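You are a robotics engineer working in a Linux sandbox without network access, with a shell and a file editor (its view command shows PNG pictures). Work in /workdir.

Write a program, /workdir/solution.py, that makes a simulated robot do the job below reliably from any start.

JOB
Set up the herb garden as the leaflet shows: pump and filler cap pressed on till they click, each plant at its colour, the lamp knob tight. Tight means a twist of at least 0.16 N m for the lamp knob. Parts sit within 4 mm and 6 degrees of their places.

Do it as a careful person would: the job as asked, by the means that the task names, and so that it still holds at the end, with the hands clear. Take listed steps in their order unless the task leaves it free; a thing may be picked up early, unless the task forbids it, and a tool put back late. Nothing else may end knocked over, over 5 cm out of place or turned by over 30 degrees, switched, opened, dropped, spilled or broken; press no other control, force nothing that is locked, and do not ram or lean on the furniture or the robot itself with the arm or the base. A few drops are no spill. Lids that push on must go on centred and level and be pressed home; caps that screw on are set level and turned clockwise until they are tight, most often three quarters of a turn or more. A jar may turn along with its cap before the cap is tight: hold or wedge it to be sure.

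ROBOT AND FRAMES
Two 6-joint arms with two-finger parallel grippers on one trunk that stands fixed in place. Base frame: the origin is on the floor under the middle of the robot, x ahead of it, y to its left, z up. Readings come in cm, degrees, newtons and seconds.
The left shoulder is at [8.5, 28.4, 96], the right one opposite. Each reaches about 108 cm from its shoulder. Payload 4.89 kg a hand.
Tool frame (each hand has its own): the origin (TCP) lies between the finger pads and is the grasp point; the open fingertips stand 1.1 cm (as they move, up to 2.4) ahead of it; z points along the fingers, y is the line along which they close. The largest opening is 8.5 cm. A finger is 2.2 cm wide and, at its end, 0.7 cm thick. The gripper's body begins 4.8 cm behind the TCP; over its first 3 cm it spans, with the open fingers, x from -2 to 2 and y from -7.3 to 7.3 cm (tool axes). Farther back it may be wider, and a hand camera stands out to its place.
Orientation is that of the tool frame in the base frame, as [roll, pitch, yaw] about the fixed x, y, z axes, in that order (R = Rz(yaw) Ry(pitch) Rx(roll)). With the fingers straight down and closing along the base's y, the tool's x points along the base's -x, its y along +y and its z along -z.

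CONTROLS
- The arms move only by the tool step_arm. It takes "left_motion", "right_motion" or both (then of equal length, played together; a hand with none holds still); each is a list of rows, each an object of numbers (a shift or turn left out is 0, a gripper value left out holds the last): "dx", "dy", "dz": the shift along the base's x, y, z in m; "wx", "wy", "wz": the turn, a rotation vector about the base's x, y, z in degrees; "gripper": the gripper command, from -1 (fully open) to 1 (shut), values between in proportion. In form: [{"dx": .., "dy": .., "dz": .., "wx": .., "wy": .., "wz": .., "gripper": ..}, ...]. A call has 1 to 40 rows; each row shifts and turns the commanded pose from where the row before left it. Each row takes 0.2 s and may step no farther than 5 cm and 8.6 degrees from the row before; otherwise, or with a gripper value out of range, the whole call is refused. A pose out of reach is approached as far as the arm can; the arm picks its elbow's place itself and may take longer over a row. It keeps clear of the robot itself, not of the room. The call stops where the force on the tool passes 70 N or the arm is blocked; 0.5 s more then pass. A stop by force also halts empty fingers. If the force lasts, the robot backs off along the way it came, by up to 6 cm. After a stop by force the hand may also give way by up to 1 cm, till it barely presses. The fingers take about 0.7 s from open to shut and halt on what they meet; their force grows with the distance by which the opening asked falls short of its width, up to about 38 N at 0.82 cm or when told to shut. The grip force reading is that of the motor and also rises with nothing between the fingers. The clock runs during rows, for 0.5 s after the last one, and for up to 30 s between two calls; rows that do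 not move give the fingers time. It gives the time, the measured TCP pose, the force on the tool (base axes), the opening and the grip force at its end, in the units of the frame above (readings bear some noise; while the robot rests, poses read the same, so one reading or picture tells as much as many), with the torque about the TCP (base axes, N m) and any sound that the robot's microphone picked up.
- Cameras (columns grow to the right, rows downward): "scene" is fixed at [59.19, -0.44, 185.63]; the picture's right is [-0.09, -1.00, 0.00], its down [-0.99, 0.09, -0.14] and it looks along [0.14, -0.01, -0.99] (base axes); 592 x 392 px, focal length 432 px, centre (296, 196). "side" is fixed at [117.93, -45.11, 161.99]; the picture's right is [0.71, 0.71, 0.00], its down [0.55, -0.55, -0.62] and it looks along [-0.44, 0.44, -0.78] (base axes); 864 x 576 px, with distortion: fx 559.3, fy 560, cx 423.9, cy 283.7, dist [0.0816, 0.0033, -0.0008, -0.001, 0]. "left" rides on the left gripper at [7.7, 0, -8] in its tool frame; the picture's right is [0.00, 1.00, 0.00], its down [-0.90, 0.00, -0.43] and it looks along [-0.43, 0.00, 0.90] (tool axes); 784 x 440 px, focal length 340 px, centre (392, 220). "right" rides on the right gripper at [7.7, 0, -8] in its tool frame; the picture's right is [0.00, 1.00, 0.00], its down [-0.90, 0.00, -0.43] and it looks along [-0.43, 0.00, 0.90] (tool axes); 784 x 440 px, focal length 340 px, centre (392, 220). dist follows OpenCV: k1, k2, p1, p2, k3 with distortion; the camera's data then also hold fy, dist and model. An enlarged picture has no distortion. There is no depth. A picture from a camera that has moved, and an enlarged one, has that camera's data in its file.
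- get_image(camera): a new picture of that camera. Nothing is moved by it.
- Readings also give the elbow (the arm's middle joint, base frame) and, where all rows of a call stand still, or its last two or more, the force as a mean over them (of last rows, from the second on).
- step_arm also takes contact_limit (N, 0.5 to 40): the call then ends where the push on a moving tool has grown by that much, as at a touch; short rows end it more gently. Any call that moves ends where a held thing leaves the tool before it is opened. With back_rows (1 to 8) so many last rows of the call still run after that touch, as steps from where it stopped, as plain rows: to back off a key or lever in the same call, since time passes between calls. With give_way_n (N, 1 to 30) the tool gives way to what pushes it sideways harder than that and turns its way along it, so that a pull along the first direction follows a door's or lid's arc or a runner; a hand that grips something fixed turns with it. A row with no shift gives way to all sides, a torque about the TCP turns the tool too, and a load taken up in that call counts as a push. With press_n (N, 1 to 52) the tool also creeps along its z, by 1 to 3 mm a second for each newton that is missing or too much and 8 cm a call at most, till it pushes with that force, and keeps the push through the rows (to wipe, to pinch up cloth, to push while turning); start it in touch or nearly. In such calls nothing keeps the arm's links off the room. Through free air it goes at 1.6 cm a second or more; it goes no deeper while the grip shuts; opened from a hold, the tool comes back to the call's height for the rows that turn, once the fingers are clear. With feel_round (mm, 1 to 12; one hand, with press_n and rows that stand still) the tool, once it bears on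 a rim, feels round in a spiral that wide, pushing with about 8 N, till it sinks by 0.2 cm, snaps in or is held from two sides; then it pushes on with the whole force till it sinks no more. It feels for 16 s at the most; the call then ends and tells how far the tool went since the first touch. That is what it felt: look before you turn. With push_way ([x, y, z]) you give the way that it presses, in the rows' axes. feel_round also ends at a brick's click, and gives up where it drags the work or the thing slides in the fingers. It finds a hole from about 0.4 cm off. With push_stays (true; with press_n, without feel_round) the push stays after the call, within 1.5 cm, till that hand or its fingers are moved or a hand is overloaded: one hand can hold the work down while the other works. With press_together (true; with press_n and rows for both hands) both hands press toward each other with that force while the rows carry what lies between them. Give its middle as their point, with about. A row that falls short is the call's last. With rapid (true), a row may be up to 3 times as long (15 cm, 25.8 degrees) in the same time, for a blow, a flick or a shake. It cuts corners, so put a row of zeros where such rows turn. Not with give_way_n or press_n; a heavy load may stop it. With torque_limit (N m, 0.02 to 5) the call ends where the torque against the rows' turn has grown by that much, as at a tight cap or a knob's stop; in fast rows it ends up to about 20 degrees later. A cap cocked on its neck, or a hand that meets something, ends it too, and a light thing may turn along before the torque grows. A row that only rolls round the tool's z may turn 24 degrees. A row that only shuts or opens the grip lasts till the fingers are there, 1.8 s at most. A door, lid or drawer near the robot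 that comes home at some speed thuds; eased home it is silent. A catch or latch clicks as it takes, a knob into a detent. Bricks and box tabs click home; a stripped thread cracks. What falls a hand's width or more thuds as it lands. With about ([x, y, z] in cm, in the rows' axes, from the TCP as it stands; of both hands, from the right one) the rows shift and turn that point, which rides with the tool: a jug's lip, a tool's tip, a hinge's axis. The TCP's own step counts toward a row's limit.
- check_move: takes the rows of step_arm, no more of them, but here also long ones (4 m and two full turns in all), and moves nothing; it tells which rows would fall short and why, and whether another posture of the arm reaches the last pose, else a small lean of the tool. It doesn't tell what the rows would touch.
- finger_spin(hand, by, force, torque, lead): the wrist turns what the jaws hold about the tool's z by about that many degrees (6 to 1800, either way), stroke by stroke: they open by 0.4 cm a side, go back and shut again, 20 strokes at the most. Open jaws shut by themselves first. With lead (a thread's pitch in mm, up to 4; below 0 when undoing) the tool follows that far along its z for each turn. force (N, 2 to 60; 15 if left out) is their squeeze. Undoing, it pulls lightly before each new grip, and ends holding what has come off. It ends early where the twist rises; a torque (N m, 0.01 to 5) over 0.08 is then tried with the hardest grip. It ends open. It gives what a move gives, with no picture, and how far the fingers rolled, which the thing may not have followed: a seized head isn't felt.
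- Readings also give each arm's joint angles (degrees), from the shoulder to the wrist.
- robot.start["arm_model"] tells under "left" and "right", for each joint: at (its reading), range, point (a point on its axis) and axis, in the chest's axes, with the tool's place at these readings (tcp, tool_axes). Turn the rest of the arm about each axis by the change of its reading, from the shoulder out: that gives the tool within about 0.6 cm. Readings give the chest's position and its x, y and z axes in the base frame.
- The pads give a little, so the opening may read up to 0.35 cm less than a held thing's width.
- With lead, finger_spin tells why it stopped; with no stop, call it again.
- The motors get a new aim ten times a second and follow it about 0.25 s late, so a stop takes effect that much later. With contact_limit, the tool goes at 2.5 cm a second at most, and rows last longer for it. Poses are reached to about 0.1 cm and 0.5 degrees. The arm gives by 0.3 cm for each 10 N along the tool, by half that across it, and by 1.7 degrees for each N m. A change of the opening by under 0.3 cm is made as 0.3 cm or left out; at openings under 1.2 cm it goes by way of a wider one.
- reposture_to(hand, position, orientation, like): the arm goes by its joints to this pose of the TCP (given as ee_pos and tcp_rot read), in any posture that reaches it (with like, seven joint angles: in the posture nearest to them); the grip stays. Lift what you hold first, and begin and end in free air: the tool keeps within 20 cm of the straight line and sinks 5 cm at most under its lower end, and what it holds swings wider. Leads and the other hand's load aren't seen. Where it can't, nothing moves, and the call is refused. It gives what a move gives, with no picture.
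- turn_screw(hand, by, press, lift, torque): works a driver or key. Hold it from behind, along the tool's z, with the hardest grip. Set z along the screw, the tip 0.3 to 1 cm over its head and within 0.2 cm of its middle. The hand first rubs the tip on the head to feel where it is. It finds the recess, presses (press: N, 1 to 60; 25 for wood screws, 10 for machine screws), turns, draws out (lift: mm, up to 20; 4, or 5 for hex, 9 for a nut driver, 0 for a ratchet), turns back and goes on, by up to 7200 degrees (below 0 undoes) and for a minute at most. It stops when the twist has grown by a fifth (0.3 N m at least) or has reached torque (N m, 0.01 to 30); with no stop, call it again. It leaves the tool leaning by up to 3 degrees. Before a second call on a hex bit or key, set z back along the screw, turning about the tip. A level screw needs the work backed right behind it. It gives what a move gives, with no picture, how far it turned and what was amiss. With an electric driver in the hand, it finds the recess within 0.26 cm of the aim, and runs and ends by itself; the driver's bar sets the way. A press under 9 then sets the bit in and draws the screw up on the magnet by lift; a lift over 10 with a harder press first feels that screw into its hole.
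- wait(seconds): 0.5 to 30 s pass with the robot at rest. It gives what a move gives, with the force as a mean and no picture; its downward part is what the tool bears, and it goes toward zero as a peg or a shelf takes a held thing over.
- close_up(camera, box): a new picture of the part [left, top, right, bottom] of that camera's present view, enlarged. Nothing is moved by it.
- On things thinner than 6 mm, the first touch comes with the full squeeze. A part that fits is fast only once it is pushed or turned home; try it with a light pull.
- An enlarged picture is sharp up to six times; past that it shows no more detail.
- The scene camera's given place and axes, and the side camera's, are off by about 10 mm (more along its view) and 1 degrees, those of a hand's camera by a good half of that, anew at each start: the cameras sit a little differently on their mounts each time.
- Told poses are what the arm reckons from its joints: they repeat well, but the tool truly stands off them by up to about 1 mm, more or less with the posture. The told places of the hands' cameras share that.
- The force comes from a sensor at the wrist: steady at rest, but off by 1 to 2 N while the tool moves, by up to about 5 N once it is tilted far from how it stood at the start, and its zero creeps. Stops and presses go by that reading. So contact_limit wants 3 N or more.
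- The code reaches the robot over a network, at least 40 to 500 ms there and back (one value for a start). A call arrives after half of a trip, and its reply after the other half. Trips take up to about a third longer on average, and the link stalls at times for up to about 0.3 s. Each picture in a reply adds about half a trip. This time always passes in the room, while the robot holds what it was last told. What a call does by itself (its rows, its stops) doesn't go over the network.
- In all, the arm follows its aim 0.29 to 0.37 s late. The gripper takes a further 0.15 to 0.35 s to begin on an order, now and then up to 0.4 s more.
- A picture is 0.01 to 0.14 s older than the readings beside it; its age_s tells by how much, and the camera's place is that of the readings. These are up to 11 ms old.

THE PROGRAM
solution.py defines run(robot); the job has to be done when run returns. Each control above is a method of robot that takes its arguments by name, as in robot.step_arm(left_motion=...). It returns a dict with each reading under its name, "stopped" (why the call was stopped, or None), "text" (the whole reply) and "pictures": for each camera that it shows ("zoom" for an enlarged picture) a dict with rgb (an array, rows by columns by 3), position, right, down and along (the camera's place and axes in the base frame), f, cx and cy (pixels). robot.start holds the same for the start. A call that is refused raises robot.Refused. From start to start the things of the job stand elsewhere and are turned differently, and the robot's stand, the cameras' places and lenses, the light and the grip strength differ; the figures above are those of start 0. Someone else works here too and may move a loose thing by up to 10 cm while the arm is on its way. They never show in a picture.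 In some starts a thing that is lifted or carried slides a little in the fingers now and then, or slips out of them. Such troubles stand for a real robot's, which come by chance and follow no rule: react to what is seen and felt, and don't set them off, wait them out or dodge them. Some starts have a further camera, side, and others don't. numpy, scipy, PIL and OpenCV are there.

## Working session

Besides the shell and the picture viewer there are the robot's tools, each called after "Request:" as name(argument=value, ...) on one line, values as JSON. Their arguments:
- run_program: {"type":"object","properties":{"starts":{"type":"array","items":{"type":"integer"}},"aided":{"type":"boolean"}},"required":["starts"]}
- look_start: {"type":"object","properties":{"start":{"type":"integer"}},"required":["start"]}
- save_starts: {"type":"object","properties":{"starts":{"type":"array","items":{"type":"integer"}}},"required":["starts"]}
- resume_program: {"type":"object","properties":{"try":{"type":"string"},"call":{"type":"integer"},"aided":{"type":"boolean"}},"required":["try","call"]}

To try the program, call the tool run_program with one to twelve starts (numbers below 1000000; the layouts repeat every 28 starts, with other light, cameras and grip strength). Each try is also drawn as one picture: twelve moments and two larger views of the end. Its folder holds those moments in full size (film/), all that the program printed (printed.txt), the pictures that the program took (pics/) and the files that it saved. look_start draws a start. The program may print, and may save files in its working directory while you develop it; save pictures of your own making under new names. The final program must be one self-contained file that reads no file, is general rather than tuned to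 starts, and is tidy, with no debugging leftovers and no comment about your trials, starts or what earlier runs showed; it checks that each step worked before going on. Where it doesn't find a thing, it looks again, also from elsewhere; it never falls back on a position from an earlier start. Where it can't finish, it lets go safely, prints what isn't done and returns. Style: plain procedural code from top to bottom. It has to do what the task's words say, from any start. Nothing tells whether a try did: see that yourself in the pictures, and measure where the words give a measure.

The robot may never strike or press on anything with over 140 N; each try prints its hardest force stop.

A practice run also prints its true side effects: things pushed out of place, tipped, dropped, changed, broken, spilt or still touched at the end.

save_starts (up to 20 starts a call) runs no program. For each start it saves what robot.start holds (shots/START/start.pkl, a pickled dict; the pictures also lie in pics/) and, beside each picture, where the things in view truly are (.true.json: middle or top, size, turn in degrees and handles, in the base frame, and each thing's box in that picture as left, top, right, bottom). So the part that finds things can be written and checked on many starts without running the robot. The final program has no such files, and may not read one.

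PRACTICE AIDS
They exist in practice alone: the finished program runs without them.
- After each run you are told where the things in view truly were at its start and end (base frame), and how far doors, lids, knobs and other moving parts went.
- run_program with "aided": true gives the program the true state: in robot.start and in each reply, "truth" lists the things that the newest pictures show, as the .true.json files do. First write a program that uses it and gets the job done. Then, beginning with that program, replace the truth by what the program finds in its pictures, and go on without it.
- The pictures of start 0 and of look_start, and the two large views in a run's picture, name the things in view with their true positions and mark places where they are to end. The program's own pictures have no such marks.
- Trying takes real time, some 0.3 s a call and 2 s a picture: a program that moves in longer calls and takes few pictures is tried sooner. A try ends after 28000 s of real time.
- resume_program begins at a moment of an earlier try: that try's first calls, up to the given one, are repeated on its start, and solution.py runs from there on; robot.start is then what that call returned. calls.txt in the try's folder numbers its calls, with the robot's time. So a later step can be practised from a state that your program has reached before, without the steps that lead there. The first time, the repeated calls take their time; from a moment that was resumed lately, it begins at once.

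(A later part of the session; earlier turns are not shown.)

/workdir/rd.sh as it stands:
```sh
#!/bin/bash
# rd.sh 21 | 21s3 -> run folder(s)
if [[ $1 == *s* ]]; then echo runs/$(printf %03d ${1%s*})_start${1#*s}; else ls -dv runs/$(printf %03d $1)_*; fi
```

```bash
cd /workdir && cat src/e_handle.py
```

```text
# ---------------------------------------------------------------- handling parts

# How a part is gripped: where along its x; the yaws of the hand with the part's width there; the height of the
# fingertips on it; how far behind the tips the pads bear; the spare opening; and the hand's leans that will do.
GRIPS = {
    "pump": (0, {0: 3.6}, 1.3, 1.0, 1.4, (0, 5, 10, 15, 20, 25, 30)),
    "deck": (0, {-45: 2.9, -15: 2.9, 15: 2.9, 45: 2.9}, 0.8, 0.6, 1.6, (0, 4, 8, 12, 16, 20)),
    "cap": (0, {0: 3.65}, 0.2, 0.55, 1.4, (0, 5, 10, 15, 20, 25)),
    "basket": (0, {0: 3.6}, FLANGE + 0.15, 0.35, 1.0, (0, 5, 10)),
    "basil": (-0.1, dict.fromkeys(range(-60, 61, 15), 2.2), 4.55, 0.6, 2.4, (30, 24, 18)),
    "rosemary": (0, {0: 2.2}, 4.55, 0.6, 2.0, (0, 6, 12, 18, 24, 30)),
    "seed plug": (0, {0: 2.2}, 4.55, 0.6, 2.0, (0, 6, 12, 18, 24, 30)),
    "dome": (0, {0: 4.3}, 1.7, 1.0, 1.2, (0, 6, 12, 18, 24, 30)),
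    "post": (0, {0: 2.0, 90: 1.4, -18: 2.0, 18: 2.0, 72: 1.4, 108: 1.4}, 13.0, 1.1, 2.4, range(25, 61, 5)),
    "lamp": (-3.2, {0: 2.6}, 0.25, 0.6, 2.0, (0, 5, 10, 15)),
    "knob": (0, {0: 2.75}, 0.3, 0.55, 1.4, (0, 6, 12, 18, 24, 30)),
}
WIDE = ("deck", "lamp")
FASTENED = ("pump", "cap", "knob")

# Where along its axis a part that has fallen over can be gripped.
HOLDS = {"pump": (2.0,), "cap": (0.35, 1.1), "basket": (4.35, 2.0), "basil": (4.5,), "rosemary": (4.5,),
         "seed plug": (4.5,), "dome": (1.7,), "post": (13.0,), "knob": (0.35, 1.05)}


def alike(pose, period):
    return [pose @ upright((0, 0, 0), yaw) for yaw in range(0, 360, period)]


def fitting(name, goal):
    """The poses in which the part sits in its place as well as in this one."""
    return alike(goal, PERIODS[name] if name in KEYED else 15)


def goal_on(carrier, place):
    return upright(things[carrier][:3, 3], yaw_of(things[carrier])) @ place


def best_of(hand, poses, balls, names, floor, rise):
    """The cost and the index of the best of these tool poses. The hand also needs room up to the rise above it."""
    costs = np.full(len(poses), np.inf)
    for index, pose in enumerate(poses):
        if pose[2, 2] > -0.4 or abs(pose[2, 1]) > 0.35 or abs(heading(pose)) > 140:
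            continue
        ways = [pose, shifted(pose, rise / 2 * Z), shifted(pose, rise * Z), backed(pose, 2), backed(pose, 5)]
        spare = min(slack(hand, way) for way in (pose, ways[2], shifted(pose, pose[:3, 2] * (-6, -6, 0))))
        gap = clearance(hand, ways, balls, names, floor).min() if spare > 0.2 else -1
        if gap > 0.05:
            costs[index] = 1.5 / min(gap, 2.0) + 0.5 / min(spare, 2.0) + abs(heading(pose)) / 200
            costs[index] += abs(heading(pose) - heading(tool(hand))) / 400 + 10 * abs(pose[2, 1])
    return costs.min(), int(np.argmin(costs))


def grips(name, goal):
    """The ways to grip a part that is to go to the goal: each a cost, the tool's pose in the part's frame, a width."""
    x, widths, height, bearing, _, leans = GRIPS[kind(name)]
    if name == "knob" and goal[2, 3] > TABLE_HEIGHT + SHOULDER:
        leans = (0,)
    elif fallen(things[name]):
        bearings = (0.9, 0.5, 0.15, -0.2) if name == "post" else (0.9, 0.5, 0.15)
        return [(2 * (0.9 - bearing) + abs(abs(lean) % 90 - 45) / 30 + rank,
                 backed(pointing(up * Z, yaw, lean), fingertip(width) - bearing), width)
                for lean in range(-165, 180, 15) for yaw, width in widths.items() if yaw % 90 == 0
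                for rank, up in enumerate(HOLDS.get(kind(name), ())) for bearing in bearings]
    # Leaned far, the hand takes the post lower down, or its foot would lie outside the camera's picture.
    ups = [min(height + bearing * np.cos(lean) + 1.1 * np.sin(lean), 8.2 / max(np.sin(lean), 0.1))
           for lean in np.radians(leans)]
    # A post that is taken askew turns its block a little, so that is a last resort.
    return [(abs(lean - leans[0]) / 15 + abs(yaw) / 30 + 20 * (name == "post" and yaw % 90 > 0),
             backed(pointing((x, 0, up), yaw, lean), fingertip(width) - bearing), width)
            for lean, up in zip(leans, ups) for yaw, width in widths.items()]


def picks(hand, name, goal):
    """The grips with which the hand can take the part where it is: each a cost, grip, tool pose and width."""
    found, others = [], others_than(name)
    starts = alike(things[name], 45 if kind(name) == "basil" and fallen(things[name]) else PERIODS.get(kind(name), 15))
    for cost, grip, width in grips(name, goal):
        poses, balls = [pose @ grip for pose in starts], hand_balls(width + GRIPS[kind(name)][4])
        more, index = best_of(hand, poses, balls, others, floor_of(name), max(sunk.get(name, 0), 0) + 1.5)
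        if more < np.inf:
            found.append((cost + more, grip, poses[index], width))
    return sorted(found, key=lambda entry: entry[0])


def choose_grip(hand, name, goal, depth, options=None):
    """The best of the picks, if any, with which the hand can bring the part to the goal: tool pose, width, opening."""
    best, least = None, np.inf
    for cost, grip, pose, width in picks(hand, name, goal) if options is None else options:
        # The lamp may droop in the fingers, and it then takes more reach to hold it level.
        if cost + 1 < least and (name != "lamp" or slack(hand, goal @ grip) > 3):
            opening, places = width + GRIPS[kind(name)][4], [place @ grip for place in fitting(name, goal)]
            balls, floor = hand_balls(opening), goal[2, 3] + depth
            cost += best_of(hand, places, balls, others_than(name), floor, max(depth, 0) + 2)[0]
            if cost < least:
                best, least = (pose, width, opening), cost
    return best


def hands_for(name):
    """Both hands, first the one on the part's side."""
    return sorted(SIDES, key=lambda hand: -SIDES[hand] * things[name][1, 3])


def choose_hand(name, goal, depth):
    """A hand, if any, that can take the part and bring it to the goal."""
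    return next((hand for hand in hands_for(name) if choose_grip(hand, name, goal, depth)), None)


def see(hand, name):
    """Take a picture and measure the thing and what it stands on. Gives how far it is from where it was thought."""
    before = things[name]
    view = look_around(hand)
    for other in carriers(name) if now.pop("just found", None) != name else []:
        view = find(hand, other, view)
    return distance(before, things[name])


def take_hold(hand, name, goal, depth):
    """Look at the part from just above, go down to it and shut the fingers on it. Gives the grip and width."""
    settled = False
    for _ in range(5):
        choice = choose_grip(hand, name, goal, depth)
        if not choice:
            raise Trouble(f"the {hand} hand has no room or reach to grip the {name}")
        pose, width, opening = choice
        above = raised(hand, backed(pose, 8), 0)
        if settled and distance(tool(hand), above) < 3:
            break
        if abs(now[hand + "_width"] - opening) > 0.3:
            set_opening(hand, opening)
        travel(hand, above)
        settled = see(hand, name) < 1.5
    travel(hand, backed(pose, 5), rest=0)
    if move(hand, [pose], stride=0.3, rest=2, contact_limit=7)["stopped"]:
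        raise Trouble(f"the fingers met something on their way down to the {name}")
    set_opening(hand, width - 0.45 if kind(name) == "dome" else 0)
    if abs(now[hand + "_width"] - width) > (1.3 if kind(name) == "basil" or fallen(things[name]) else 0.35):
        set_opening(hand, opening)
        raise Trouble(f"the fingers did not close on the {name}")
    grip = inverse(tool(hand)) @ things[name]
    if name not in WIDE:
        # The pads bring a slim part to their middle and line it up.
        grip = frame(grip[:3, 3] * (1, 0, 1), np.degrees(np.arctan2(grip[0, 2], grip[2, 2])) * Y)
        grip = grip @ frame(turn=90 * Z * (name == "post" and width < 1.7))
    return grip, width


def pick_up(hand, name, goal, depth):
    grip, width = take_hold(hand, name, goal, depth)
    held[hand] = {"name": name, "grip": grip, "first grip": grip, "width": min(width, now[hand + "_width"]),
                  "origin": (stands_on.pop(name, None), things.pop(name), sunk.get(name, 0))}
    move(hand, [shifted(tool(hand), (max(sunk.pop(name, 0), 0) + 1.2) * Z)], stride=0.8)


def part_pose(hand):
    return tool(hand) @ held[hand]["grip"]


def measure_grip(hand, view):
    """See how the part sits in the fingers: it may have slid or turned along the pads. A dome shows too faintly."""
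    name, across, pads = held[hand]["name"], tool(hand)[:3, 1], carry(tool(hand), 1.5 * Z)
    if kind(name) == "dome" or fallen(part_pose(hand)):
        return
    look, spin, taken = LOOKS[kind(name)], [Z] * (name in WIDE), tool(hand) @ held[hand]["first grip"]
    pose, share = fit([view], look, taken, [X, Y] + [Z] * (name == "knob"), spin, leeway=0.4)
    tries = []
    # The camera looks along the post, so its foot may seem in place even when it has slid far.
    if share < 0.75 or distance(pose, taken) > 0.2 or name == "post":
        tries = [(pose, [X, Y], 0.08), (part_pose(hand), [X, Y, Z], 0.12)]
        tries += [(turned(shifted(taken, -drop * Z), pitch * across, pads), [X, Y, Z], 0.12)
                  for drop in np.arange(0, 3.7 if name == "post" else 1.3, 0.6) for pitch in (-6, 0, 6)]
    for start, shifts, handicap in tries:
        slid, more = fit([view], look, start, shifts, [X, Y] + spin, leeway=0.4, pivot=pads)
        way, lean = carry(slid @ inverse(taken), pads) - pads, (slid - taken)[:3, 2]
        possible = abs(way @ across) < 0.5 and abs(lean @ across) < 0.14 and (name in ("knob", "post") or way[2] < 0.3)
        more -= handicap + max(np.linalg.norm(lean) - 0.15, 0)
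        if possible and more > share:
            pose, share = slid, more
    if share > 0.5:
        held[hand]["grip"] = inverse(tool(hand)) @ pose


def tool_for(hand, goal, depth):
    """The best tool pose that has the held part at the goal."""
    name = held[hand]["name"]
    poses = [pose @ inverse(held[hand]["grip"]) for pose in fitting(name, goal)]
    cost, index = best_of(hand, [shifted(pose, 0.5 * Z) for pose in poses], hand_balls(now[hand + "_width"] + 1),
                          things, goal[2, 3] + depth, max(depth, 0) + 0.5)
    if cost == np.inf:
        raise Trouble(f"there is no room or reach to set the {name} in its place")
    return poses[index]


def hover(hand, carrier, place, depth, height):
    """Hold the part this high over its place and measure both. Gives the tool pose that has the part in its place."""
    for _ in range(4):
        above = raised(hand, shifted(tool_for(hand, goal_on(carrier, place), depth), height * Z), 0)
        before = goal_on(carrier, place)
        travel(hand, above)
        view = picture(hand)
        measure_grip(hand, view)
        if held[hand]["name"] in KEYED or carrier == "lamp" and locate(view, carrier, 1):
            break
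        find(hand, carriers(carrier)[0], view)
        if distance(tool(hand), above) < 1 and distance(before, goal_on(carrier, place)) < 1:
            break
    goal = tool_for(hand, goal_on(carrier, place), depth)
    if distance(tool(hand), shifted(goal, height * Z)) > 3:
        travel(hand, raised(hand, shifted(goal, height * Z), 0))
    return goal


def lower(hand, goal, height, force=4):
    """Come down on the goal from this height till the part touches. Gives how much too high it then stands."""
    move(hand, [shifted(goal, height * Z)], stride=1.5, rest=2)
    way = [shifted(goal, (height - 0.1) * Z), shifted(goal, -0.7 * Z)]
    if not move(hand, way, stride=max(0.12, height / 32), contact_limit=force)["stopped"]:
        raise Trouble("it met nothing at its place")
    return tool(hand)[2, 3] - goal[2, 3]


def lower_in(hand, goal, height):
    """Lower the part into a hole. The post's foot would stick if it were dragged over a rim, so it taps round."""
    if held[hand]["name"] != "post" or height < 3:
        return lower(hand, goal, height)
    for ahead, aside in sorted(itertools.product(range(-3, 4), range(-1, 2)), key=np.linalg.norm):
        high = lower(hand, shifted(goal, 0.35 * (ahead * np.cross(goal[:3, 1], Z) + aside * goal[:3, 1])), height, 8)
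        if high < height - 1.5:
            return high
        move(hand, [shifted(tool(hand), 0.8 * Z)])
    raise Trouble("it did not go in")


def press(hand, force, **options):
    """Push the part down with this force, then ease off."""
    play(hand, [{}] * 10, press_n=force, push_way=[0, 0, -1], **options)
    move(hand, [shifted(tool(hand), 0.025 * force * Z)], stride=0.3)


def feel_in(hand, goal, allowed):
    """Feel round on a rim for the way in. The part may end no more than so much too high."""
    press(hand, 9, feel_round=4)
    if tool(hand)[2, 3] - goal[2, 3] > allowed:
        raise Trouble("it did not go in")


def let_go(hand):
    """Open the fingers and draw the hand back."""
    name = held.pop(hand)["name"]
    set_opening(hand, min(now[hand + "_width"], max(GRIPS[kind(name)][1].values())) + GRIPS[kind(name)][4])
    move(hand, [backed(tool(hand), 3), raised(hand, backed(tool(hand), 8), 0)], stride=1.5, rest=2)


def set_down(hand, carrier, pose, depth):
    """Set the held part down at this pose: on the table, or so deep in the carrier."""
    name = held[hand]["name"]
    travel(hand, raised(hand, shifted(tool_for(hand, pose, depth), (max(depth, 0) + 2.5) * Z), 0))
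    measure_grip(hand, picture(hand))
    goal = tool_for(hand, pose, depth)
    if lower_in(hand, goal, max(depth, 0) + 1.2) > 0.6 * depth > 1:
        feel_in(hand, goal, 0.6 * depth)
    put_on(name, carrier, pose, depth)
    let_go(hand)


def push_clear(name):
    """Push a part that lies too near other things for a grip along the table into the open, with shut fingers."""
    middle, others, options = middle_of(name, things[name]) * (1, 1, 0), others_than(name), []
    body = outline(name, things[name]) - middle
    for way in disc(1, 0)[::2]:
        line = [middle + (TABLE_HEIGHT + 0.5) * Z + way * step for step in np.arange((body @ way).min() - 2, 8)]
        room = clearance(None, [frame(point + way * 3) for point in line], np.array([(0, 0, 0.5, 0)]), others)
        for hand, yaw, lean in itertools.product(hands_for(name), range(-120, 121, 15), (0, 20, 40)):
            poses = [backed(pointing(point + 0.02 * lean * Z, yaw, lean), fingertip(0)) for point in line]
            if room.min() > 0.8 and line[-1][0] > table["front"] + 8 and min(slack(hand, pose) for pose in poses) > 1:
                gap = clearance(hand, poses + [backed(poses[0], 8)], hand_balls(0), others).min()
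                options += [(min(room[-1], 9) + 4 * min(gap, 1) - lean / 20, hand, poses)] * bool(gap > 0.2)
    if name in stands_on or not options:
        raise Trouble(f"there is no room to grip the {name}")
    _, hand, poses = max(options, key=lambda option: option[0])
    set_opening(hand, 0)
    travel(hand, backed(poses[0], 8))
    move(hand, [poses[0], poses[-1]], stride=0.5, contact_limit=5)
    move(hand, [backed(tool(hand), 8)], stride=1.5)
    things[name] = shifted(things[name], (poses[-1] - poses[3])[:3, 3])
    raise Lost("it was pushed into the open")


def make_ready(name, goal, depth):
    """Move a part that cannot go straight to the goal to a free spot of the table: nearer, or turned more upright."""
    start = (stands_on.get(name), things[name], sunk.get(name, 0))
    options = {hand: picks(hand, name, upright(TABLE_HEIGHT * Z)) for hand in hands_for(name)}
    spots = [upright((x, y, TABLE_HEIGHT)) for x, y in np.random.uniform((table["front"] + 6, -40), (95, 40), (250, 2))]
    gaps = clearance(None, spots, np.array([(0, 0, 1, 0)]), others_than(name))
    costs = [60 / np.clip(gap, 0.1, 12) + np.hypot(spot[0, 3] - 65, spot[1, 3]) / 10 for spot, gap in zip(spots, gaps)]
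    spots = [spots[index] for index in np.argsort(costs)[:30]]
    ways = [(spot, goal, depth) for spot in spots if name != "post"]
    if fallen(things[name]):
        ways += [(turned(pose, yaw * Z, middle_of(name, pose)), *((goal, depth) if name == "post" else (spot, 0)))
                 for spot in spots[:12] for pose in resting(name, spot[:3, 3]) if 40 < tilt_of(pose) < 140
                 for yaw in range(0, 360, 45)]
    for pose, onward, onward_depth in ways:
        low = TABLE_HEIGHT - pose[2, 3]
        hand = next((hand for hand in options if choose_grip(hand, name, pose, low, options[hand])), None)
        put_on(name, None, pose, low)
        leads_on = hand and choose_hand(name, onward, onward_depth)
        put_on(name, *start)
        if leads_on:
            pick_up(hand, name, pose, low)
            return set_down(hand, None, pose, low)
    push_clear(name)


def preview(hand, name, carrier, place):
    """Measure a part's place with the empty hand, since the camera will not see it once the part is in the hand."""
    for _ in range(3):
        before = goal_on(carrier, place)
        choice = name == "lamp" and choose_grip(hand, name, before, 0)
        if choice:
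            travel(hand, raised(hand, shifted(before @ inverse(things[name]) @ choice[0], Z), 0))
        else:
            look_at(hand, things["tank"][:3, 3] + TANK_TOP * Z, 26)
        view = find(hand, carriers(carrier)[0], picture(hand))
        if choice:
            things["post"] = fit([view], LOOKS["post"], things["post"], [X, Y], floor=before[2, 3] - 3)[0]
        if distance(before, goal_on(carrier, place)) < 1:
            return


def fetch(name, carrier, place, depth):
    """Pick the part up with a hand that can bring it to its place, and give that hand."""
    for _ in range(4):
        hand = choose_hand(name, goal_on(carrier, place), depth)
        if hand:
            break
        make_ready(name, goal_on(carrier, place), depth)
    else:
        raise Trouble(f"no hand can bring the {name} to its place")
    if name in KEYED:
        set_opening(hand, max(GRIPS[name][1].values()) + GRIPS[name][4])
        preview(hand, name, carrier, place)
    pick_up(hand, name, goal_on(carrier, place), depth)
    return hand


def recover(hand, name, homes):
    """Find a part that has left the fingers or is not where it was."""
    if hand in held:
        homes = homes + [held[hand]["origin"]]
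        things[name] = part_pose(hand)
        let_go(hand)
    spot = np.r_[middle_of(name, things[name])[:2], TABLE_HEIGHT]
    put_on(name, None, upright(spot), 0)
    set_opening(hand, WIDE_OPEN)
    if find_fallen(hand, name, spot, homes):
        return
    for view in lookouts():
        pose = search_table(view, name, 3)
        if pose is not None and find_fallen("left" if pose[1, 3] > 0 else "right", name, middle_of(name, pose), homes):
            return
    put_on(name, None, upright(spot), 0)
    raise Trouble("it was not found again")


def sits(hand, name):
    """Whether the part is seen where it has been put. A clear dome shows faintly, and may need more than one look."""
    for yaw in (40, -40, 0):
        view = picture(hand)
        locate(view, carriers(name)[0], 1)
        goal = things[name]
        if kind(name) != "dome":
            return locate(view, name, 1.5) and distance(goal, things[name]) < 0.9
        if fit([view_of(view, name)], LOOKS["dome"], goal, [X, Y], floor=floor_of(name), leeway=0.3)[1] > 0.35:
            return True
        look_at(hand, goal[:3, 3], 22, yaw)
    return False


def install(name, carrier, place, depth, height, seat):
    """Bring a part to its place on the carrier, seat it, and see that it sits there."""
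    lost, seated = False, name not in FASTENED
    for attempt in range(8):
        try:
            if lost:
                recover(now["hand"], name, [(carrier, goal_on(carrier, place), depth)])
                lost = False
                if seated and distance(things[name], goal_on(carrier, place)) < 0.6 and tilt_of(things[name]) < 6:
                    return put_on(name, carrier, goal_on(carrier, place), depth)
                seated = name not in FASTENED
            elif attempt:
                move(now["hand"], [raised(now["hand"], tool(now["hand"]), tool(now["hand"])[2, 3] + 3)], stride=1.0)
                if held:
                    measure_grip(now["hand"], picture(now["hand"]))
                if held and attempt % 2 == 0:
                    set_down(now["hand"], *held[now["hand"]]["origin"])
            hand = now["hand"] if held else fetch(name, carrier, place, depth)
            seat(hand, hover(hand, carrier, place, depth, height), depth)
            seated = True
            put_on(name, carrier, goal_on(carrier, place), depth)
            let_go(hand)
            if sits(hand, name) or name == "deck":
                return
            raise Lost("it is not seen at its place")
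        except Trouble as trouble:
            lost = lost or isinstance(trouble, Lost)
            print(f"{name}: {trouble}")
    raise Trouble(f"the {name} could not be put in its place")
```

```bash
cd /workdir && cat src/f_steps.py; cat build.py; ls; ls runs/055_start100/pics | grep png | sed -n 20,70p | tr '\n' ' '
```

```text
# ---------------------------------------------------------------- the steps

KNOB_TORQUE, PITCH_MM = 0.25, 1


def click_on(hand, goal, _):
    """Press the part on till it clicks."""
    clicks = now["clicks"]
    high = lower(hand, goal, 2.0, 6)
    if high < 0.5:
        press(hand, 32)
    if now["clicks"] == clicks:
        press(hand, 38, feel_round=4)
    if now["clicks"] == clicks:
        raise Trouble("it did not click")


def set_in(hand, goal, depth):
    """Lower the part into its place. Where it comes down on the rim, feel round for the way in."""
    if lower_in(hand, goal, depth + 0.6) > 0.4:
        feel_in(hand, goal, min(0.9, 0.7 * depth))


def fit_pump():
    install("pump", "tank", frame(SEAT_TOP * Z), 0, 9.5, click_on)


def fit_deck():
    place = frame(LEDGE * Z)
    for _ in range(3):
        install("deck", "tank", place, 0, 2.8, lambda hand, goal, _: set_in(hand, goal, TANK_TOP - LEDGE))
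        things["deck"], share = fit([picture(now["hand"])], LOOKS["deck"], things["deck"], [X, Y, Z], [X, Y, Z])
        if share > 0.8 and tilt_of(things["deck"]) < 0.8 and abs(things["deck"][2, 3] - TABLE_HEIGHT - LEDGE) < 0.25:
            break
    else:
        raise Trouble("the deck does not lie flat in the tank")
    # From here on the tank is measured by the deck's rings.
    del things["pump"], stands_on["pump"], stands_on["deck"]
    things["deck"] = upright((*things["deck"][:2, 3], TABLE_HEIGHT + LEDGE), yaw_of(things["deck"]))
    put_on("tank", "deck", things["deck"] @ inverse(place), 0)


def reach_to_stud(hand, tank):
    """The hand's spare reach where it holds the knob straight over the post of a tank that stands there."""
    return slack(hand, pointing(carry(tank, (SOCKET_X, 0, SOCKET_FLOOR + STUD_TOP + 4)), 0, 0))


def free_spot():
    """The best free place to which the tank can slide, so that a hand reaches straight down onto its post."""
    start, balls, others = things["tank"], part_balls("tank", np.eye(4)), others_than("deck")
    spots = [upright((x, y, TABLE_HEIGHT), yaw) for x in np.arange(table["front"] + 8, start[0, 3] + 1, 1.0)
             for y in start[1, 3] + np.arange(-8, 8.1, 1.0) for yaw in (-8, 0, 8)]
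    spots = [spot for spot in spots if max(reach_to_stud(hand, spot) for hand in SIDES) > 1]
    costs = [3 * (reach_to_stud("right", spot) < 1) + 4 / np.clip(gap, 0.1, 3) + distance(start, spot) / 10
             + abs(yaw_of(spot)) / 20 for spot, gap in zip(spots, clearance(None, spots, balls, others))]
    need = min(0.5, clearance(None, [start], balls, others)[0] - 0.1)
    for index in np.argsort(costs)[:200]:
        for corner in (start, shifted(start, -5 * X), shifted(spots[index], 8 * X)):
            if clearance(None, between(start, [corner, spots[index]], 1, 2), balls, others).min() > need:
                return corner, spots[index]
    raise Trouble("there is no room to bring the tank within reach")


def pull_tank():
    """Slide the tank nearer by the deck's neck: the knob can only be turned from straight above."""
    for _ in range(4):
        if max(reach_to_stud(hand, things["tank"]) for hand in SIDES) > 0.3:
            return
        try:
            goal = free_spot()[1] @ frame(LEDGE * Z)
            hand = choose_hand("deck", goal, 0) or now["hand"]
            grip, width = take_hold(hand, "deck", goal, 0)
            way = [pose @ frame(LEDGE * Z) @ inverse(grip) for pose in free_spot()]
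            held[hand] = {"name": "deck", "grip": grip, "width": width}
            move(hand, way, stride=0.5, swing=1.5, contact_limit=15)
        except Trouble as trouble:
            print(f"tank: {trouble}")
        hand = now["hand"]
        if held:
            relocate("deck", upright((*part_pose(hand)[:2, 3], TABLE_HEIGHT + LEDGE), yaw_of(part_pose(hand))))
            let_go(hand)
        see(hand, "deck")
    raise Trouble("the tank could not be brought within reach")


def fit_cap():
    install("cap", "deck", frame(CAP_FOOT * Z), 0, 3.5, click_on)


def fit_baskets():
    for number, ((x, y), _) in enumerate(RINGS, 1):
        install(f"basket {number}", "deck", frame((x, y, DECK_TOP - FLANGE)), FLANGE, FLANGE + 2, set_in)


def fit_plants():
    depth = BASKET_TOP - PLUG_FOOT
    for plant, colour in (("basil", "purple"), ("rosemary", "green"), ("seed plug", "orange")):
        baskets = [f"basket {number}" for number, ring in enumerate(RINGS, 1) if ring[1] == colour]
        for number, basket in enumerate(baskets, 1):
            install(f"{plant} {number}", basket, frame(PLUG_FOOT * Z), depth, depth + 1.5, set_in)


def fit_domes():
    for number, ((x, y), _) in enumerate([ring for ring in RINGS if ring[1] == "orange"], 1):
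        install(f"dome {number}", "deck", frame((x, y, DECK_TOP)), 0, 4, lambda hand, goal, _: set_in(hand, goal, 2.0))


def fit_post():
    yaw = (yaw_of(things["block"]) + 45) % 90 - 45
    look_at("right", things["block"][:3, 3] + 8 * Z, 30, yaw)
    view = find("right", "block", picture("right"))
    poses = [things["block"] @ upright(HOLDER_FLOOR * Z, yaw) for yaw in (0, 90)]
    shares = [fit([view], LOOKS["post"], pose, [X, Y], floor=floor_of("post"), leeway=0.3)[1] for pose in poses]
    things["post"] = poses[int(np.argmax(shares))]
    depth = TANK_TOP - SOCKET_FLOOR
    install("post", "tank", frame((SOCKET_X, 0, SOCKET_FLOOR)), depth, depth + 3.5, set_in)


def fit_lamp():
    install("lamp", "post", frame(SHOULDER * Z), 0, 4.0, lambda hand, goal, _: set_in(hand, goal, STUD_TOP - SHOULDER))


def screw_on(hand, goal, _):
    """Set the knob on the stud and turn it till it is down and stays put under the full twist."""
    grip, unloaded = held[hand]["grip"], now[hand + "_wrist_force"][2]
    lower(hand, goal, 1.8)
    for options in ({}, {"feel_round": 3}):
        press(hand, 7, **options)
        if tool(hand)[2, 3] - goal[2, 3] < 0.82:
            break
    else:
        # A light pull tells whether the thread has taken it all the same.
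        move(hand, [shifted(tool(hand), 0.9 * Z)], stride=0.2, rest=4)
        if now[hand + "_wrist_force"][2] > unloaded - 2:
            raise Trouble("it did not go onto the stud")
        press(hand, 7)
    knob, stops = part_pose(hand), 0
    for count in range(12):
        reply = command("finger_spin", hand=hand, by=720, force=20, torque=KNOB_TORQUE, lead=PITCH_MM)
        seen, share = fit([picture(hand)], LOOKS["knob"], knob, [X, Y, Z])
        if share < 0.5 and count == 0:
            raise Lost("it came off the stud")
        knob = seen if share >= 0.5 else part_pose(hand)
        down = knob[2, 3] - (goal @ grip)[2, 3] < 0.3
        stops = stops + 1 if down and "torque asked" in str(reply["stopped"]) else 0
        now["tight"] = stops >= 2 and reply["fingers rolled"] < 20
        if now["tight"]:
            return
        move(hand, [upright(knob[:3, 3], yaw_of(goal @ grip)) @ inverse(grip)], stride=0.3, rest=2)


def fit_knob():
    install("knob", "lamp", frame(HUB_TOP * Z), 0, 5.0, screw_on)
    if not now["tight"]:
        raise Trouble("the knob did not get tight")


def withdraw(hand):
    """Put back what the hand still holds and park it. Failing that, lower the load till it touches, and let go."""
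    try:
        if hand in held:
            set_down(hand, *held[hand]["origin"])
        park(hand)
    except Trouble as trouble:
        print(f"{hand} hand: {trouble}")
        if held.pop(hand, None):
            move(hand, [shifted(tool(hand), (TABLE_HEIGHT - tool(hand)[2, 3]) * Z)], stride=0.4, contact_limit=5)
            set_opening(hand, now[hand + "_width"] + 1.5)
        move(hand, [raised(hand, backed(tool(hand), 8), 0)], stride=1.5)


STEPS = [("finding the parts", survey), ("the pump", fit_pump), ("the deck", fit_deck),
         ("bringing the tank within reach", pull_tank), ("the filler cap", fit_cap), ("the baskets", fit_baskets),
         ("the plants", fit_plants), ("the domes", fit_domes), ("the post", fit_post), ("the lamp", fit_lamp),
         ("the knob", fit_knob)]


def run(robot):
    for known in (now, things, stands_on, sunk, held, gains, mounts, levels, table):
        known.clear()
    now.update(robot.start, robot=robot, hand="right", clicks=0)
    for index, (_, step) in enumerate(STEPS):
        try:
            step()
        except Exception as trouble:  # Whatever went wrong, the hand still has to let go and get clear.
            print(f"Stopped: {trouble}. Not done: {', '.join(what for what, _ in STEPS[index:])}.")
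            break
    else:
        print("The herb garden is set up.")
    withdraw(now["hand"])
"""build.py [dev [last=N] [from=RUN:LABEL] [exp=file]]"""
import sys,glob,pickle,zlib,base64
src=''.join(open(f).read() for f in sorted(glob.glob('src/*.py')))
if len(sys.argv)>1:
    o=dict(a.split('=') for a in sys.argv[2:]); res=''
    if 'from' in o:
        run,label=o['from'].split(':'); d=__import__('subprocess').getoutput('./rd.sh '+run); s=pickle.load(open(d+'/saved.pkl','rb'))
        label=int(label) if label.isdigit() else label
        n,state=s[label]; res=base64.b64encode(zlib.compress(pickle.dumps((int(o.get('step',label)) if 'step' in o else label,n,state,s['model'])))).decode(); print('resume',d,'call',n)
    src+=f"\nRESUME={res!r}\nLAST={o.get('last')}\nSKIP=[{o.get('skip','')}]\nDROPS={ {k.replace('_',' '):float(v) for k,v in (x.split(':') for x in o.get('drop','').split(',') if x)} }\n"+open('dev.py').read()+(open(o['exp']).read() if 'exp' in o else '')
open('solution.py','w').write(src); compile(src,'s','exec')
blocks.pkl
build.py
cal4.pkl
dev.py
devlib.py
e1.py
e2.py
e3.py
e4.py
e5.py
e6.py
e7.py
e8.py
e9.py
e_keep.py
ends.py
exp_askew.py
fake.py
final_v1.py
final_v2.py
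final_v3.py
final_v4.py
final_v5.py
final_v6.py
gs.py
layouts.pkl
lg.sh
lint.py
m0.pkl
m1.py
m2.py
m3.py
m4.py
m5.py
m6.py
mont.py
o0
o0.txt
o1
o1.txt
o2.txt
o3.txt
p.py
p1.txt
p2.txt
pics
plan0.py
plan1.py
qs.py
rd.sh
runs
shots
show.py
sm.sh
sol_dev23.py
solution.py
src
src_bak5
start0
sub.py
t1.py
t10.py
t11.py
t12.py
t13.py
t14.py
t15.py
t16.py
t17.py
t18.py
t19.py
t2.py
t20.py
t21.py
t22.py
t23.py
t24.py
t25.py
t26.py
t27.py
t28.py
t29.py
t3.py
t30.py
t31.py
t32.py
t33.py
t34.py
t35.py
t4.py
t5.py
t6.py
t7.py
t8.py
t9.py
v
vis0.py
x1.py
x_post.py
045_right.png 048_right.png 050_right.png 053_right.png 057_right.png 070_right.png 072_right.png 075_right.png 078_scene.png 080_left.png 083_left.png 085_left.png 088_left.png 092_right.png 094_right.png 096_right.png 099_right.png 101_right.png 104_right.png 106_right.png 108_right.png 111_right.png 113_right.png 115_right.png 118_right.png 121_right.png 124_right.png 126_right.png 129_right.png 132_scene.png 134_right.png 136_right.png 138_right.png 142_left.png 144_left.png 146_left.png 149_left.png 152_right.png 154_right.png 156_right.png 159_right.png 161_right.png 163_right.png 165_right.png 168_right.png 170_right.png 172_right.png 174_right.png 177_right.png 179_right.png 181_right.png 
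```

```bash
cd /workdir && cat dev.py devlib.py | head -170; cat t35.py | head -60; python3 - <<'E'
from PIL import Image
d='runs/055_start100/pics/'
n=['053_right','057_right','070_right','072_right','075_right','078_scene']
W=Image.new('RGB',(1568,1320))
for i,k in enumerate(n):
    im=Image.open(d+k+'.png').convert('RGB'); W.paste(im,((i%2)*784,(i//2)*440))
W.save('v/a.png')
E
```

```text
# ================================================================ DEV HOOKS
import pickle, time, traceback, base64, zlib
_truth = []
_log = open('log.txt', 'w'); _t0 = time.time(); _n = [0]; _pics = []; _drawn = {}
STATE = ('things', 'stands_on', 'sunk', 'held', 'gains', 'mounts', 'levels', 'table')
_quiet = [0]
def log(*a):
    if _quiet[0]: return
    _print('[%d %.0f]' % (_n[0], time.time() - _t0), *a, file=_log); _log.flush()
def r_(v, k=2): return ' '.join(('%.' + str(k) + 'f') % x for x in np.ravel(v))
def P_(p): return '(%s y%.1f t%.1f)' % (r_(p[:3, 3]), yaw_of(p), tilt_of(p))
class Counted:
    def __init__(s, robot): s.r = robot; s.start = robot.start; s.Refused = robot.Refused
    def __getattr__(s, name):
        def call(**kw):
            try: r = getattr(s.r, name)(**kw)
            except s.r.Refused as e:
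                log('REFUSED', name, e); raise
            _n[0] += 1
            if name == 'get_image':
                for t in r.get('truth') or []:
                    if not any(k['name'] == t['name'] and np.linalg.norm(np.subtract(k['centre'], t['centre'])) < 0.6 for k in _truth):
                        _truth.append(t); log('    TRUTH', t['name'], t['centre'], t['yaw'], 'tilt', t['tilt'])
            if name not in ('get_image', 'close_up'):
                h = kw.get('hand') or ('left' if 'left_motion' in kw else 'right')
                opts = {k: v for k, v in kw.items() if not k.endswith('motion') and k != 'push_way'}
                T = frame(r[h + '_ee_pos']); T[:3, :3] = Rotation.from_euler('xyz', r[h + '_tcp_rot'], degrees=True).as_matrix()
                extra = [l for l in r['text'].split('\n') if l and not l.startswith(('left_', 'right_', 'chest', 't:')) and 'joints allow' not in l]
                log('  .', name if name != 'step_arm' else len(kw.get(h + '_motion')), h[0], r_(T[:3, 3]), 'y%.1f l%.1f' % (heading(T), 180 - tilt_of(T)), 'F', r_(r[h + '_wrist_force'], 1), 'M', r_(r[h + '_wrist_torque']), 'w', r[h + '_width'], opts or '', ' / '.join(extra))
            return r
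        return call
def _wrap(name, after):
    f = globals()[name]
    def g(*a, **k):
        r = f(*a, **k); after(r, *a, **k); return r
    globals()[name] = g
def _key(look): return next((k for k, v in LOOKS.items() if v is look), None) or next((kind(h['name']) for h in held.values()), '?')
def _after_view(v, camera, shown):
    v['id'] = _n[0]
    _pics.append(dict(id=_n[0], camera=camera, jpg=cv2.imencode('.png', np.asarray(shown['rgb']))[1], shown={k: x for k, x in shown.items() if k != 'rgb'},
                      now={k: x for k, x in now.items() if k.startswith(('left_', 'right_'))}, state=pickle.dumps({k: globals()[k] for k in STATE}), drawn=_drawn.setdefault(_n[0], [])))
def _after_fit(r, views, look, pose, *a, **k):
    log('    fit', _key(look), _score.pop() if _score else '', P_(r[0]), 'q%.2f' % r[1], 'd', r_(r[0][:3, 3] - pose[:3, 3]))
    _drawn[views[0]['id']].append((_key(look), r[0], k.get('floor', a[2] if len(a) > 2 else 0)))
_depth = [0]; _score = []; _search = search
def search(view, look, poses, reach, *a, **k):
    _depth[0] += 1; r = _search(view, look, poses, reach, *a, **k); _depth[0] -= 1
    if not _depth[0]:
        _score[:] = ['s%.2f' % r[0][0]]
        if reach[0] > 5 or r[0][0] < LEAST_SCORES.get(_key(look), 0.35): log('    SEARCH', _key(look), 'reach', reach[0], _score.pop(), P_(r[0][1]))
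    return r
_wrap('make_view', _after_view); _wrap('fit', _after_fit)
_wrap('lower', lambda r, *a, **k: log('  lower: high by %.2f' % r))
_wrap('install', lambda r, name, *a, **k: (log('INSTALLED', name, r_(now.pop('off', [0,0,0,2]))), checkpoint(name)))
_wrap('measure_grip', lambda r, h, v: log('  grip', r_(held[h]['grip'][:3, 3]), 'part', P_(part_pose(h))))
_wrap('take_hold', lambda r, h, name, *a, **k: log('  HOLD', name, r_(tool(h)[:3, 3]), 'y%.0f l%.0f' % (heading(tool(h)), 180 - tilt_of(tool(h))), 'slack %.1f' % slack(h, tool(h)), 'w', now[h + '_width']))
_relocate = relocate
def relocate(name, pose):
    if distance(things[name], pose) > 2 and 'right' in mounts and _n[0] > 44 and name != 'deck' and 'find_fallen' not in [f.name for f in traceback.extract_stack()]: log('MOVED', name, r_(things[name][:2, 3], 1), '->', r_(pose[:2, 3], 1))
    _relocate(name, pose)
_play = play
def play(hand, rows, **options):
    name = held[hand]['name'] if hand in held else None
    if name in DROPS and len(rows) > 7 and not options and 'origin' in held[hand] and max(abs(r.get('dx', 0)) + abs(r.get('dy', 0)) + abs(r.get('dz', 0)) for r in rows) > 0.015:
        k = int(DROPS.pop(name) * (len(rows) - 3)); log('DROP', name, 'row', k, 'of', len(rows))
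        rows = rows[:k + 2]; rows[max(k - 2, 0)]['gripper'] = float(np.clip(1 - 2 * (now[hand + '_width'] + 0.9) / 8.5, -1, 1))
        command('step_arm', **{hand + '_motion': rows}); raise Lost('dropped for practice')
    return _play(hand, rows, **options)
_wrap('find_fallen', lambda r, h, name, *a: log('FALLEN', name, r, stands_on.get(name), 'mid', r_(middle_of(name, things[name]), 1), 'tilt %.0f' % tilt_of(things[name]), 'floor %.1f' % floor_of(name)))
_guesses = guesses; _cases = []
def guesses(views, name, spot, homes):
    _cases.append(pickle.dumps(dict(ids=[v['id'] for v in views], name=name, spot=spot, homes=homes, state={k: globals()[k] for k in STATE}, truth=_truth[-8:])))
    _quiet[0] = 1; t = time.time()
    try: r = sorted(_guesses(views, name, spot, homes), key=lambda e: -e[0])
    finally: _quiet[0] = 0
    log('GUESS', '%.0fs' % (time.time() - t), ' | '.join('%.2f %s %s t%.0f' % (m, c, r_(middle_of(name, p), 1), tilt_of(p)) for m, c, p, d in r[:3]))
    return r
_install = install
def install(name, *a):
    try: return _install(name, *a)
    except Trouble as e:
        if not KEEP or name in KEYED or name in FASTENED: raise
        log('PRINT gave up', name)
        if held: set_down(now['hand'], *held[now['hand']]['origin'])
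KEEP = bool(DROPS)
_print = print
def print(*a): log('PRINT', *a); _print(*a)
_saved = {}; _resumed = []
def checkpoint(label):
    _saved[label] = (_n[0], pickle.dumps({k: globals()[k] for k in STATE}))
    log('=====', label, 'call', _n[0], 't', now.get('t'))
def _step(index, step):
    def g():
        if _resumed:
            for k, v in pickle.loads(_resumed.pop()).items(): globals()[k].update(v)
        checkpoint(index)
        try: step()
        except Exception: log(traceback.format_exc()[-600:]); raise
    return g
_run = run
def run(robot):
    first = 0; _truth.extend(robot.start.get('truth') or [])
    if RESUME:
        first, _n[0], state, model = pickle.loads(zlib.decompress(base64.b64decode(RESUME)))
        for k, v in pickle.loads(state).items(): globals()[k].update(v)
        _resumed.append(state)
        robot.start.setdefault('arm_model', model); now.update(clicks=0, hand='right')
    _saved['model'] = robot.start['arm_model']
    try:
        if 'experiment' in globals():
            now.update(robot.start, robot=Counted(robot)); experiment()
        else:
            STEPS[:] = [(w, _step(i, s)) for i, (w, s) in enumerate(STEPS)]
            STEPS[:] = [s for i, s in enumerate(STEPS) if i not in SKIP and (first if isinstance(first, int) else 0) <= i < (LAST or 99)]
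            _run(Counted(robot))
    except Exception:
        log(traceback.format_exc()); _print(traceback.format_exc()[-200:])
    checkpoint('end')
    pickle.dump(_saved, open('saved.pkl', 'wb')); pickle.dump(_cases, open('cases.pkl', 'wb')); pickle.dump(_pics, open('views.pkl', 'wb'))

_sits = sits
def sits(hand, name):
    g = things[name]; r = _sits(hand, name)
    now['off'] = np.r_[(inverse(g) @ things[name])[:3, 3], r]
    return r
import pickle, time
import numpy as np
from scipy.spatial.transform import Rotation as Rot
DOWN = np.diag([-1.0, 1.0, -1.0])
S = {}
LOG = []
def rv(v): return Rot.from_rotvec(np.radians(v)).as_matrix()
def pose(h):
    r = S['r']
    return np.array(r[h+'_ee_pos']), Rot.from_euler('xyz', r[h+'_tcp_rot'], degrees=True).as_matrix()
def ori(yaw=0, lean=0, side=0):
    return rv([0,0,yaw]) @ rv([0,-lean,0]) @ rv([side,0,0]) @ DOWN
def note(r):
    S['r'] = {**S.get('r',{}), **r}
    return r
def rows_to(h, p, R, step=4.0, grip=None):
    p0,R0 = pose(h)
    d = np.array(p,float)-p0
    w = np.degrees(Rot.from_matrix(R@R0.T).as_rotvec())
    n = int(max(1, np.ceil(np.linalg.norm(d)/step), np.ceil(np.linalg.norm(w)/8)))
    row = dict(dx=d[0]/n/100, dy=d[1]/n/100, dz=d[2]/n/100, wx=w[0]/n, wy=w[1]/n, wz=w[2]/n)
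    if grip is not None: row['gripper']=grip
    return [dict(row) for _ in range(n)]
def go(h, p, R=None, step=4.0, grip=None, still=0, **kw):
    if R is None: R = pose(h)[1]
    rows = rows_to(h,p,R,step,grip)+[{}]*still
    t=time.time()
    r = note(S['robot'].step_arm(**{h+'_motion':rows}, **kw))
    p1,R1=pose(h)
    print('go',h,np.round(p,2),'err',np.round(p1-p,2),np.round(np.degrees(Rot.from_matrix(R1@R.T).as_rotvec()),2),'F',r[h+'_wrist_force'],'stop',r['stopped'],'pics',list(r.get('pictures',{})),'t',r['t'],'real %.1f'%(time.time()-t))
    return r
def grip(h, w, n=1):
    g = float(np.clip(1-2*w/8.5,-1,1))
    r = note(S['robot'].step_arm(**{h+'_motion':[{'gripper':g}]+[{}]*(n-1)}))
    print('grip',h,w,'->',r[h+'_width'],r[h+'_grip_force'],r[h+'_ee_pos'],r[h+'_wrist_force'],r['stopped'])
    return r
def shot(h, tag, box=None, cam=None):
    cam = cam or h
    r = S['robot'].get_image(camera=cam) if box is None else S['robot'].close_up(camera=cam, box=[int(b) for b in box])
    pic = dict(list(r['pictures'].values())[0])
    pic['tag']=tag; pic['hand']=h; pic['cam']=cam; pic['box']=box
    if h: pic['tcp'],pic['R']=pose(h); pic['width']=S['r'][h+'_width']
    LOG.append(pic)
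import sys,glob,pickle,types
from multiprocessing import Pool
import numpy as np
def load(f):
    g={}; exec(open(f).read(),g); return g
G=[load('final_v5.py'),load('solution.py')]
st=pickle.load(open('shots/0/start.pkl','rb'))
def one(job):
    f,seed=job
    s=pickle.load(open(f,'rb')); o=[]
    for g in G:
        state=pickle.loads(s[8][1])
        for k,v in state.items(): g[k].clear(); g[k].update(v)
        g['now'].clear(); g['now'].update(st,robot=types.SimpleNamespace(start=dict(st,arm_model=s['model'])))
        if int(f.split('/')[1][:3])<42: g['table'].pop('right',None)
        T=g['things']; r=np.random.RandomState(seed)
        if seed:
            T['block']=g['upright'](T['block'][:3,3]+np.r_[r.uniform(-5,4,2),0],r.uniform(0,180))
            T['post']=T['block']@g['frame']((0,0,.4))
        elif 9 in s and 0: pass
        goal=g['goal_on']('tank',g['frame']((8.7,0,4.3)))
        for spin in (0,90):
            T['post']=T['block']@g['upright']((0,0,.4),spin)
            c=g['choose_grip']('right','post',goal,4)
            o.append(None if not c else (round(180-g['tilt_of'](c[0])),round(c[0][2,3]-74,1),c[1]))
    return f,seed,o
fs=[f for f in sorted(glob.glob('runs/*/saved.pkl')) if int(f.split('/')[1][:3])>=32 and 8 in pickle.load(open(f,'rb'))]
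jobs=[(f,k*100+i if k else 0) for i,f in enumerate(fs) for k in range(4)]
with Pool(6) as p: R=p.map(one,jobs)
for tag,sel in (('as found',[r for r in R if not r[1]]),('random',[r for r in R if r[1]])):
    pairs=[(o[k],o[k+2],f) for f,_,o in sel for k in (0,1)]
    print(tag,len(pairs),'old none',sum(a is None for a,b,f in pairs),'new none',sum(b is None for a,b,f in pairs),'lost',sum(a is not None and b is None for a,b,f in pairs),'gained',sum(a is None and b is not None for a,b,f in pairs))
    for a,b,f in pairs:
        if a!=b and (tag=='as found' or b is None): print('  ',f.split('/')[1],a,b)
```

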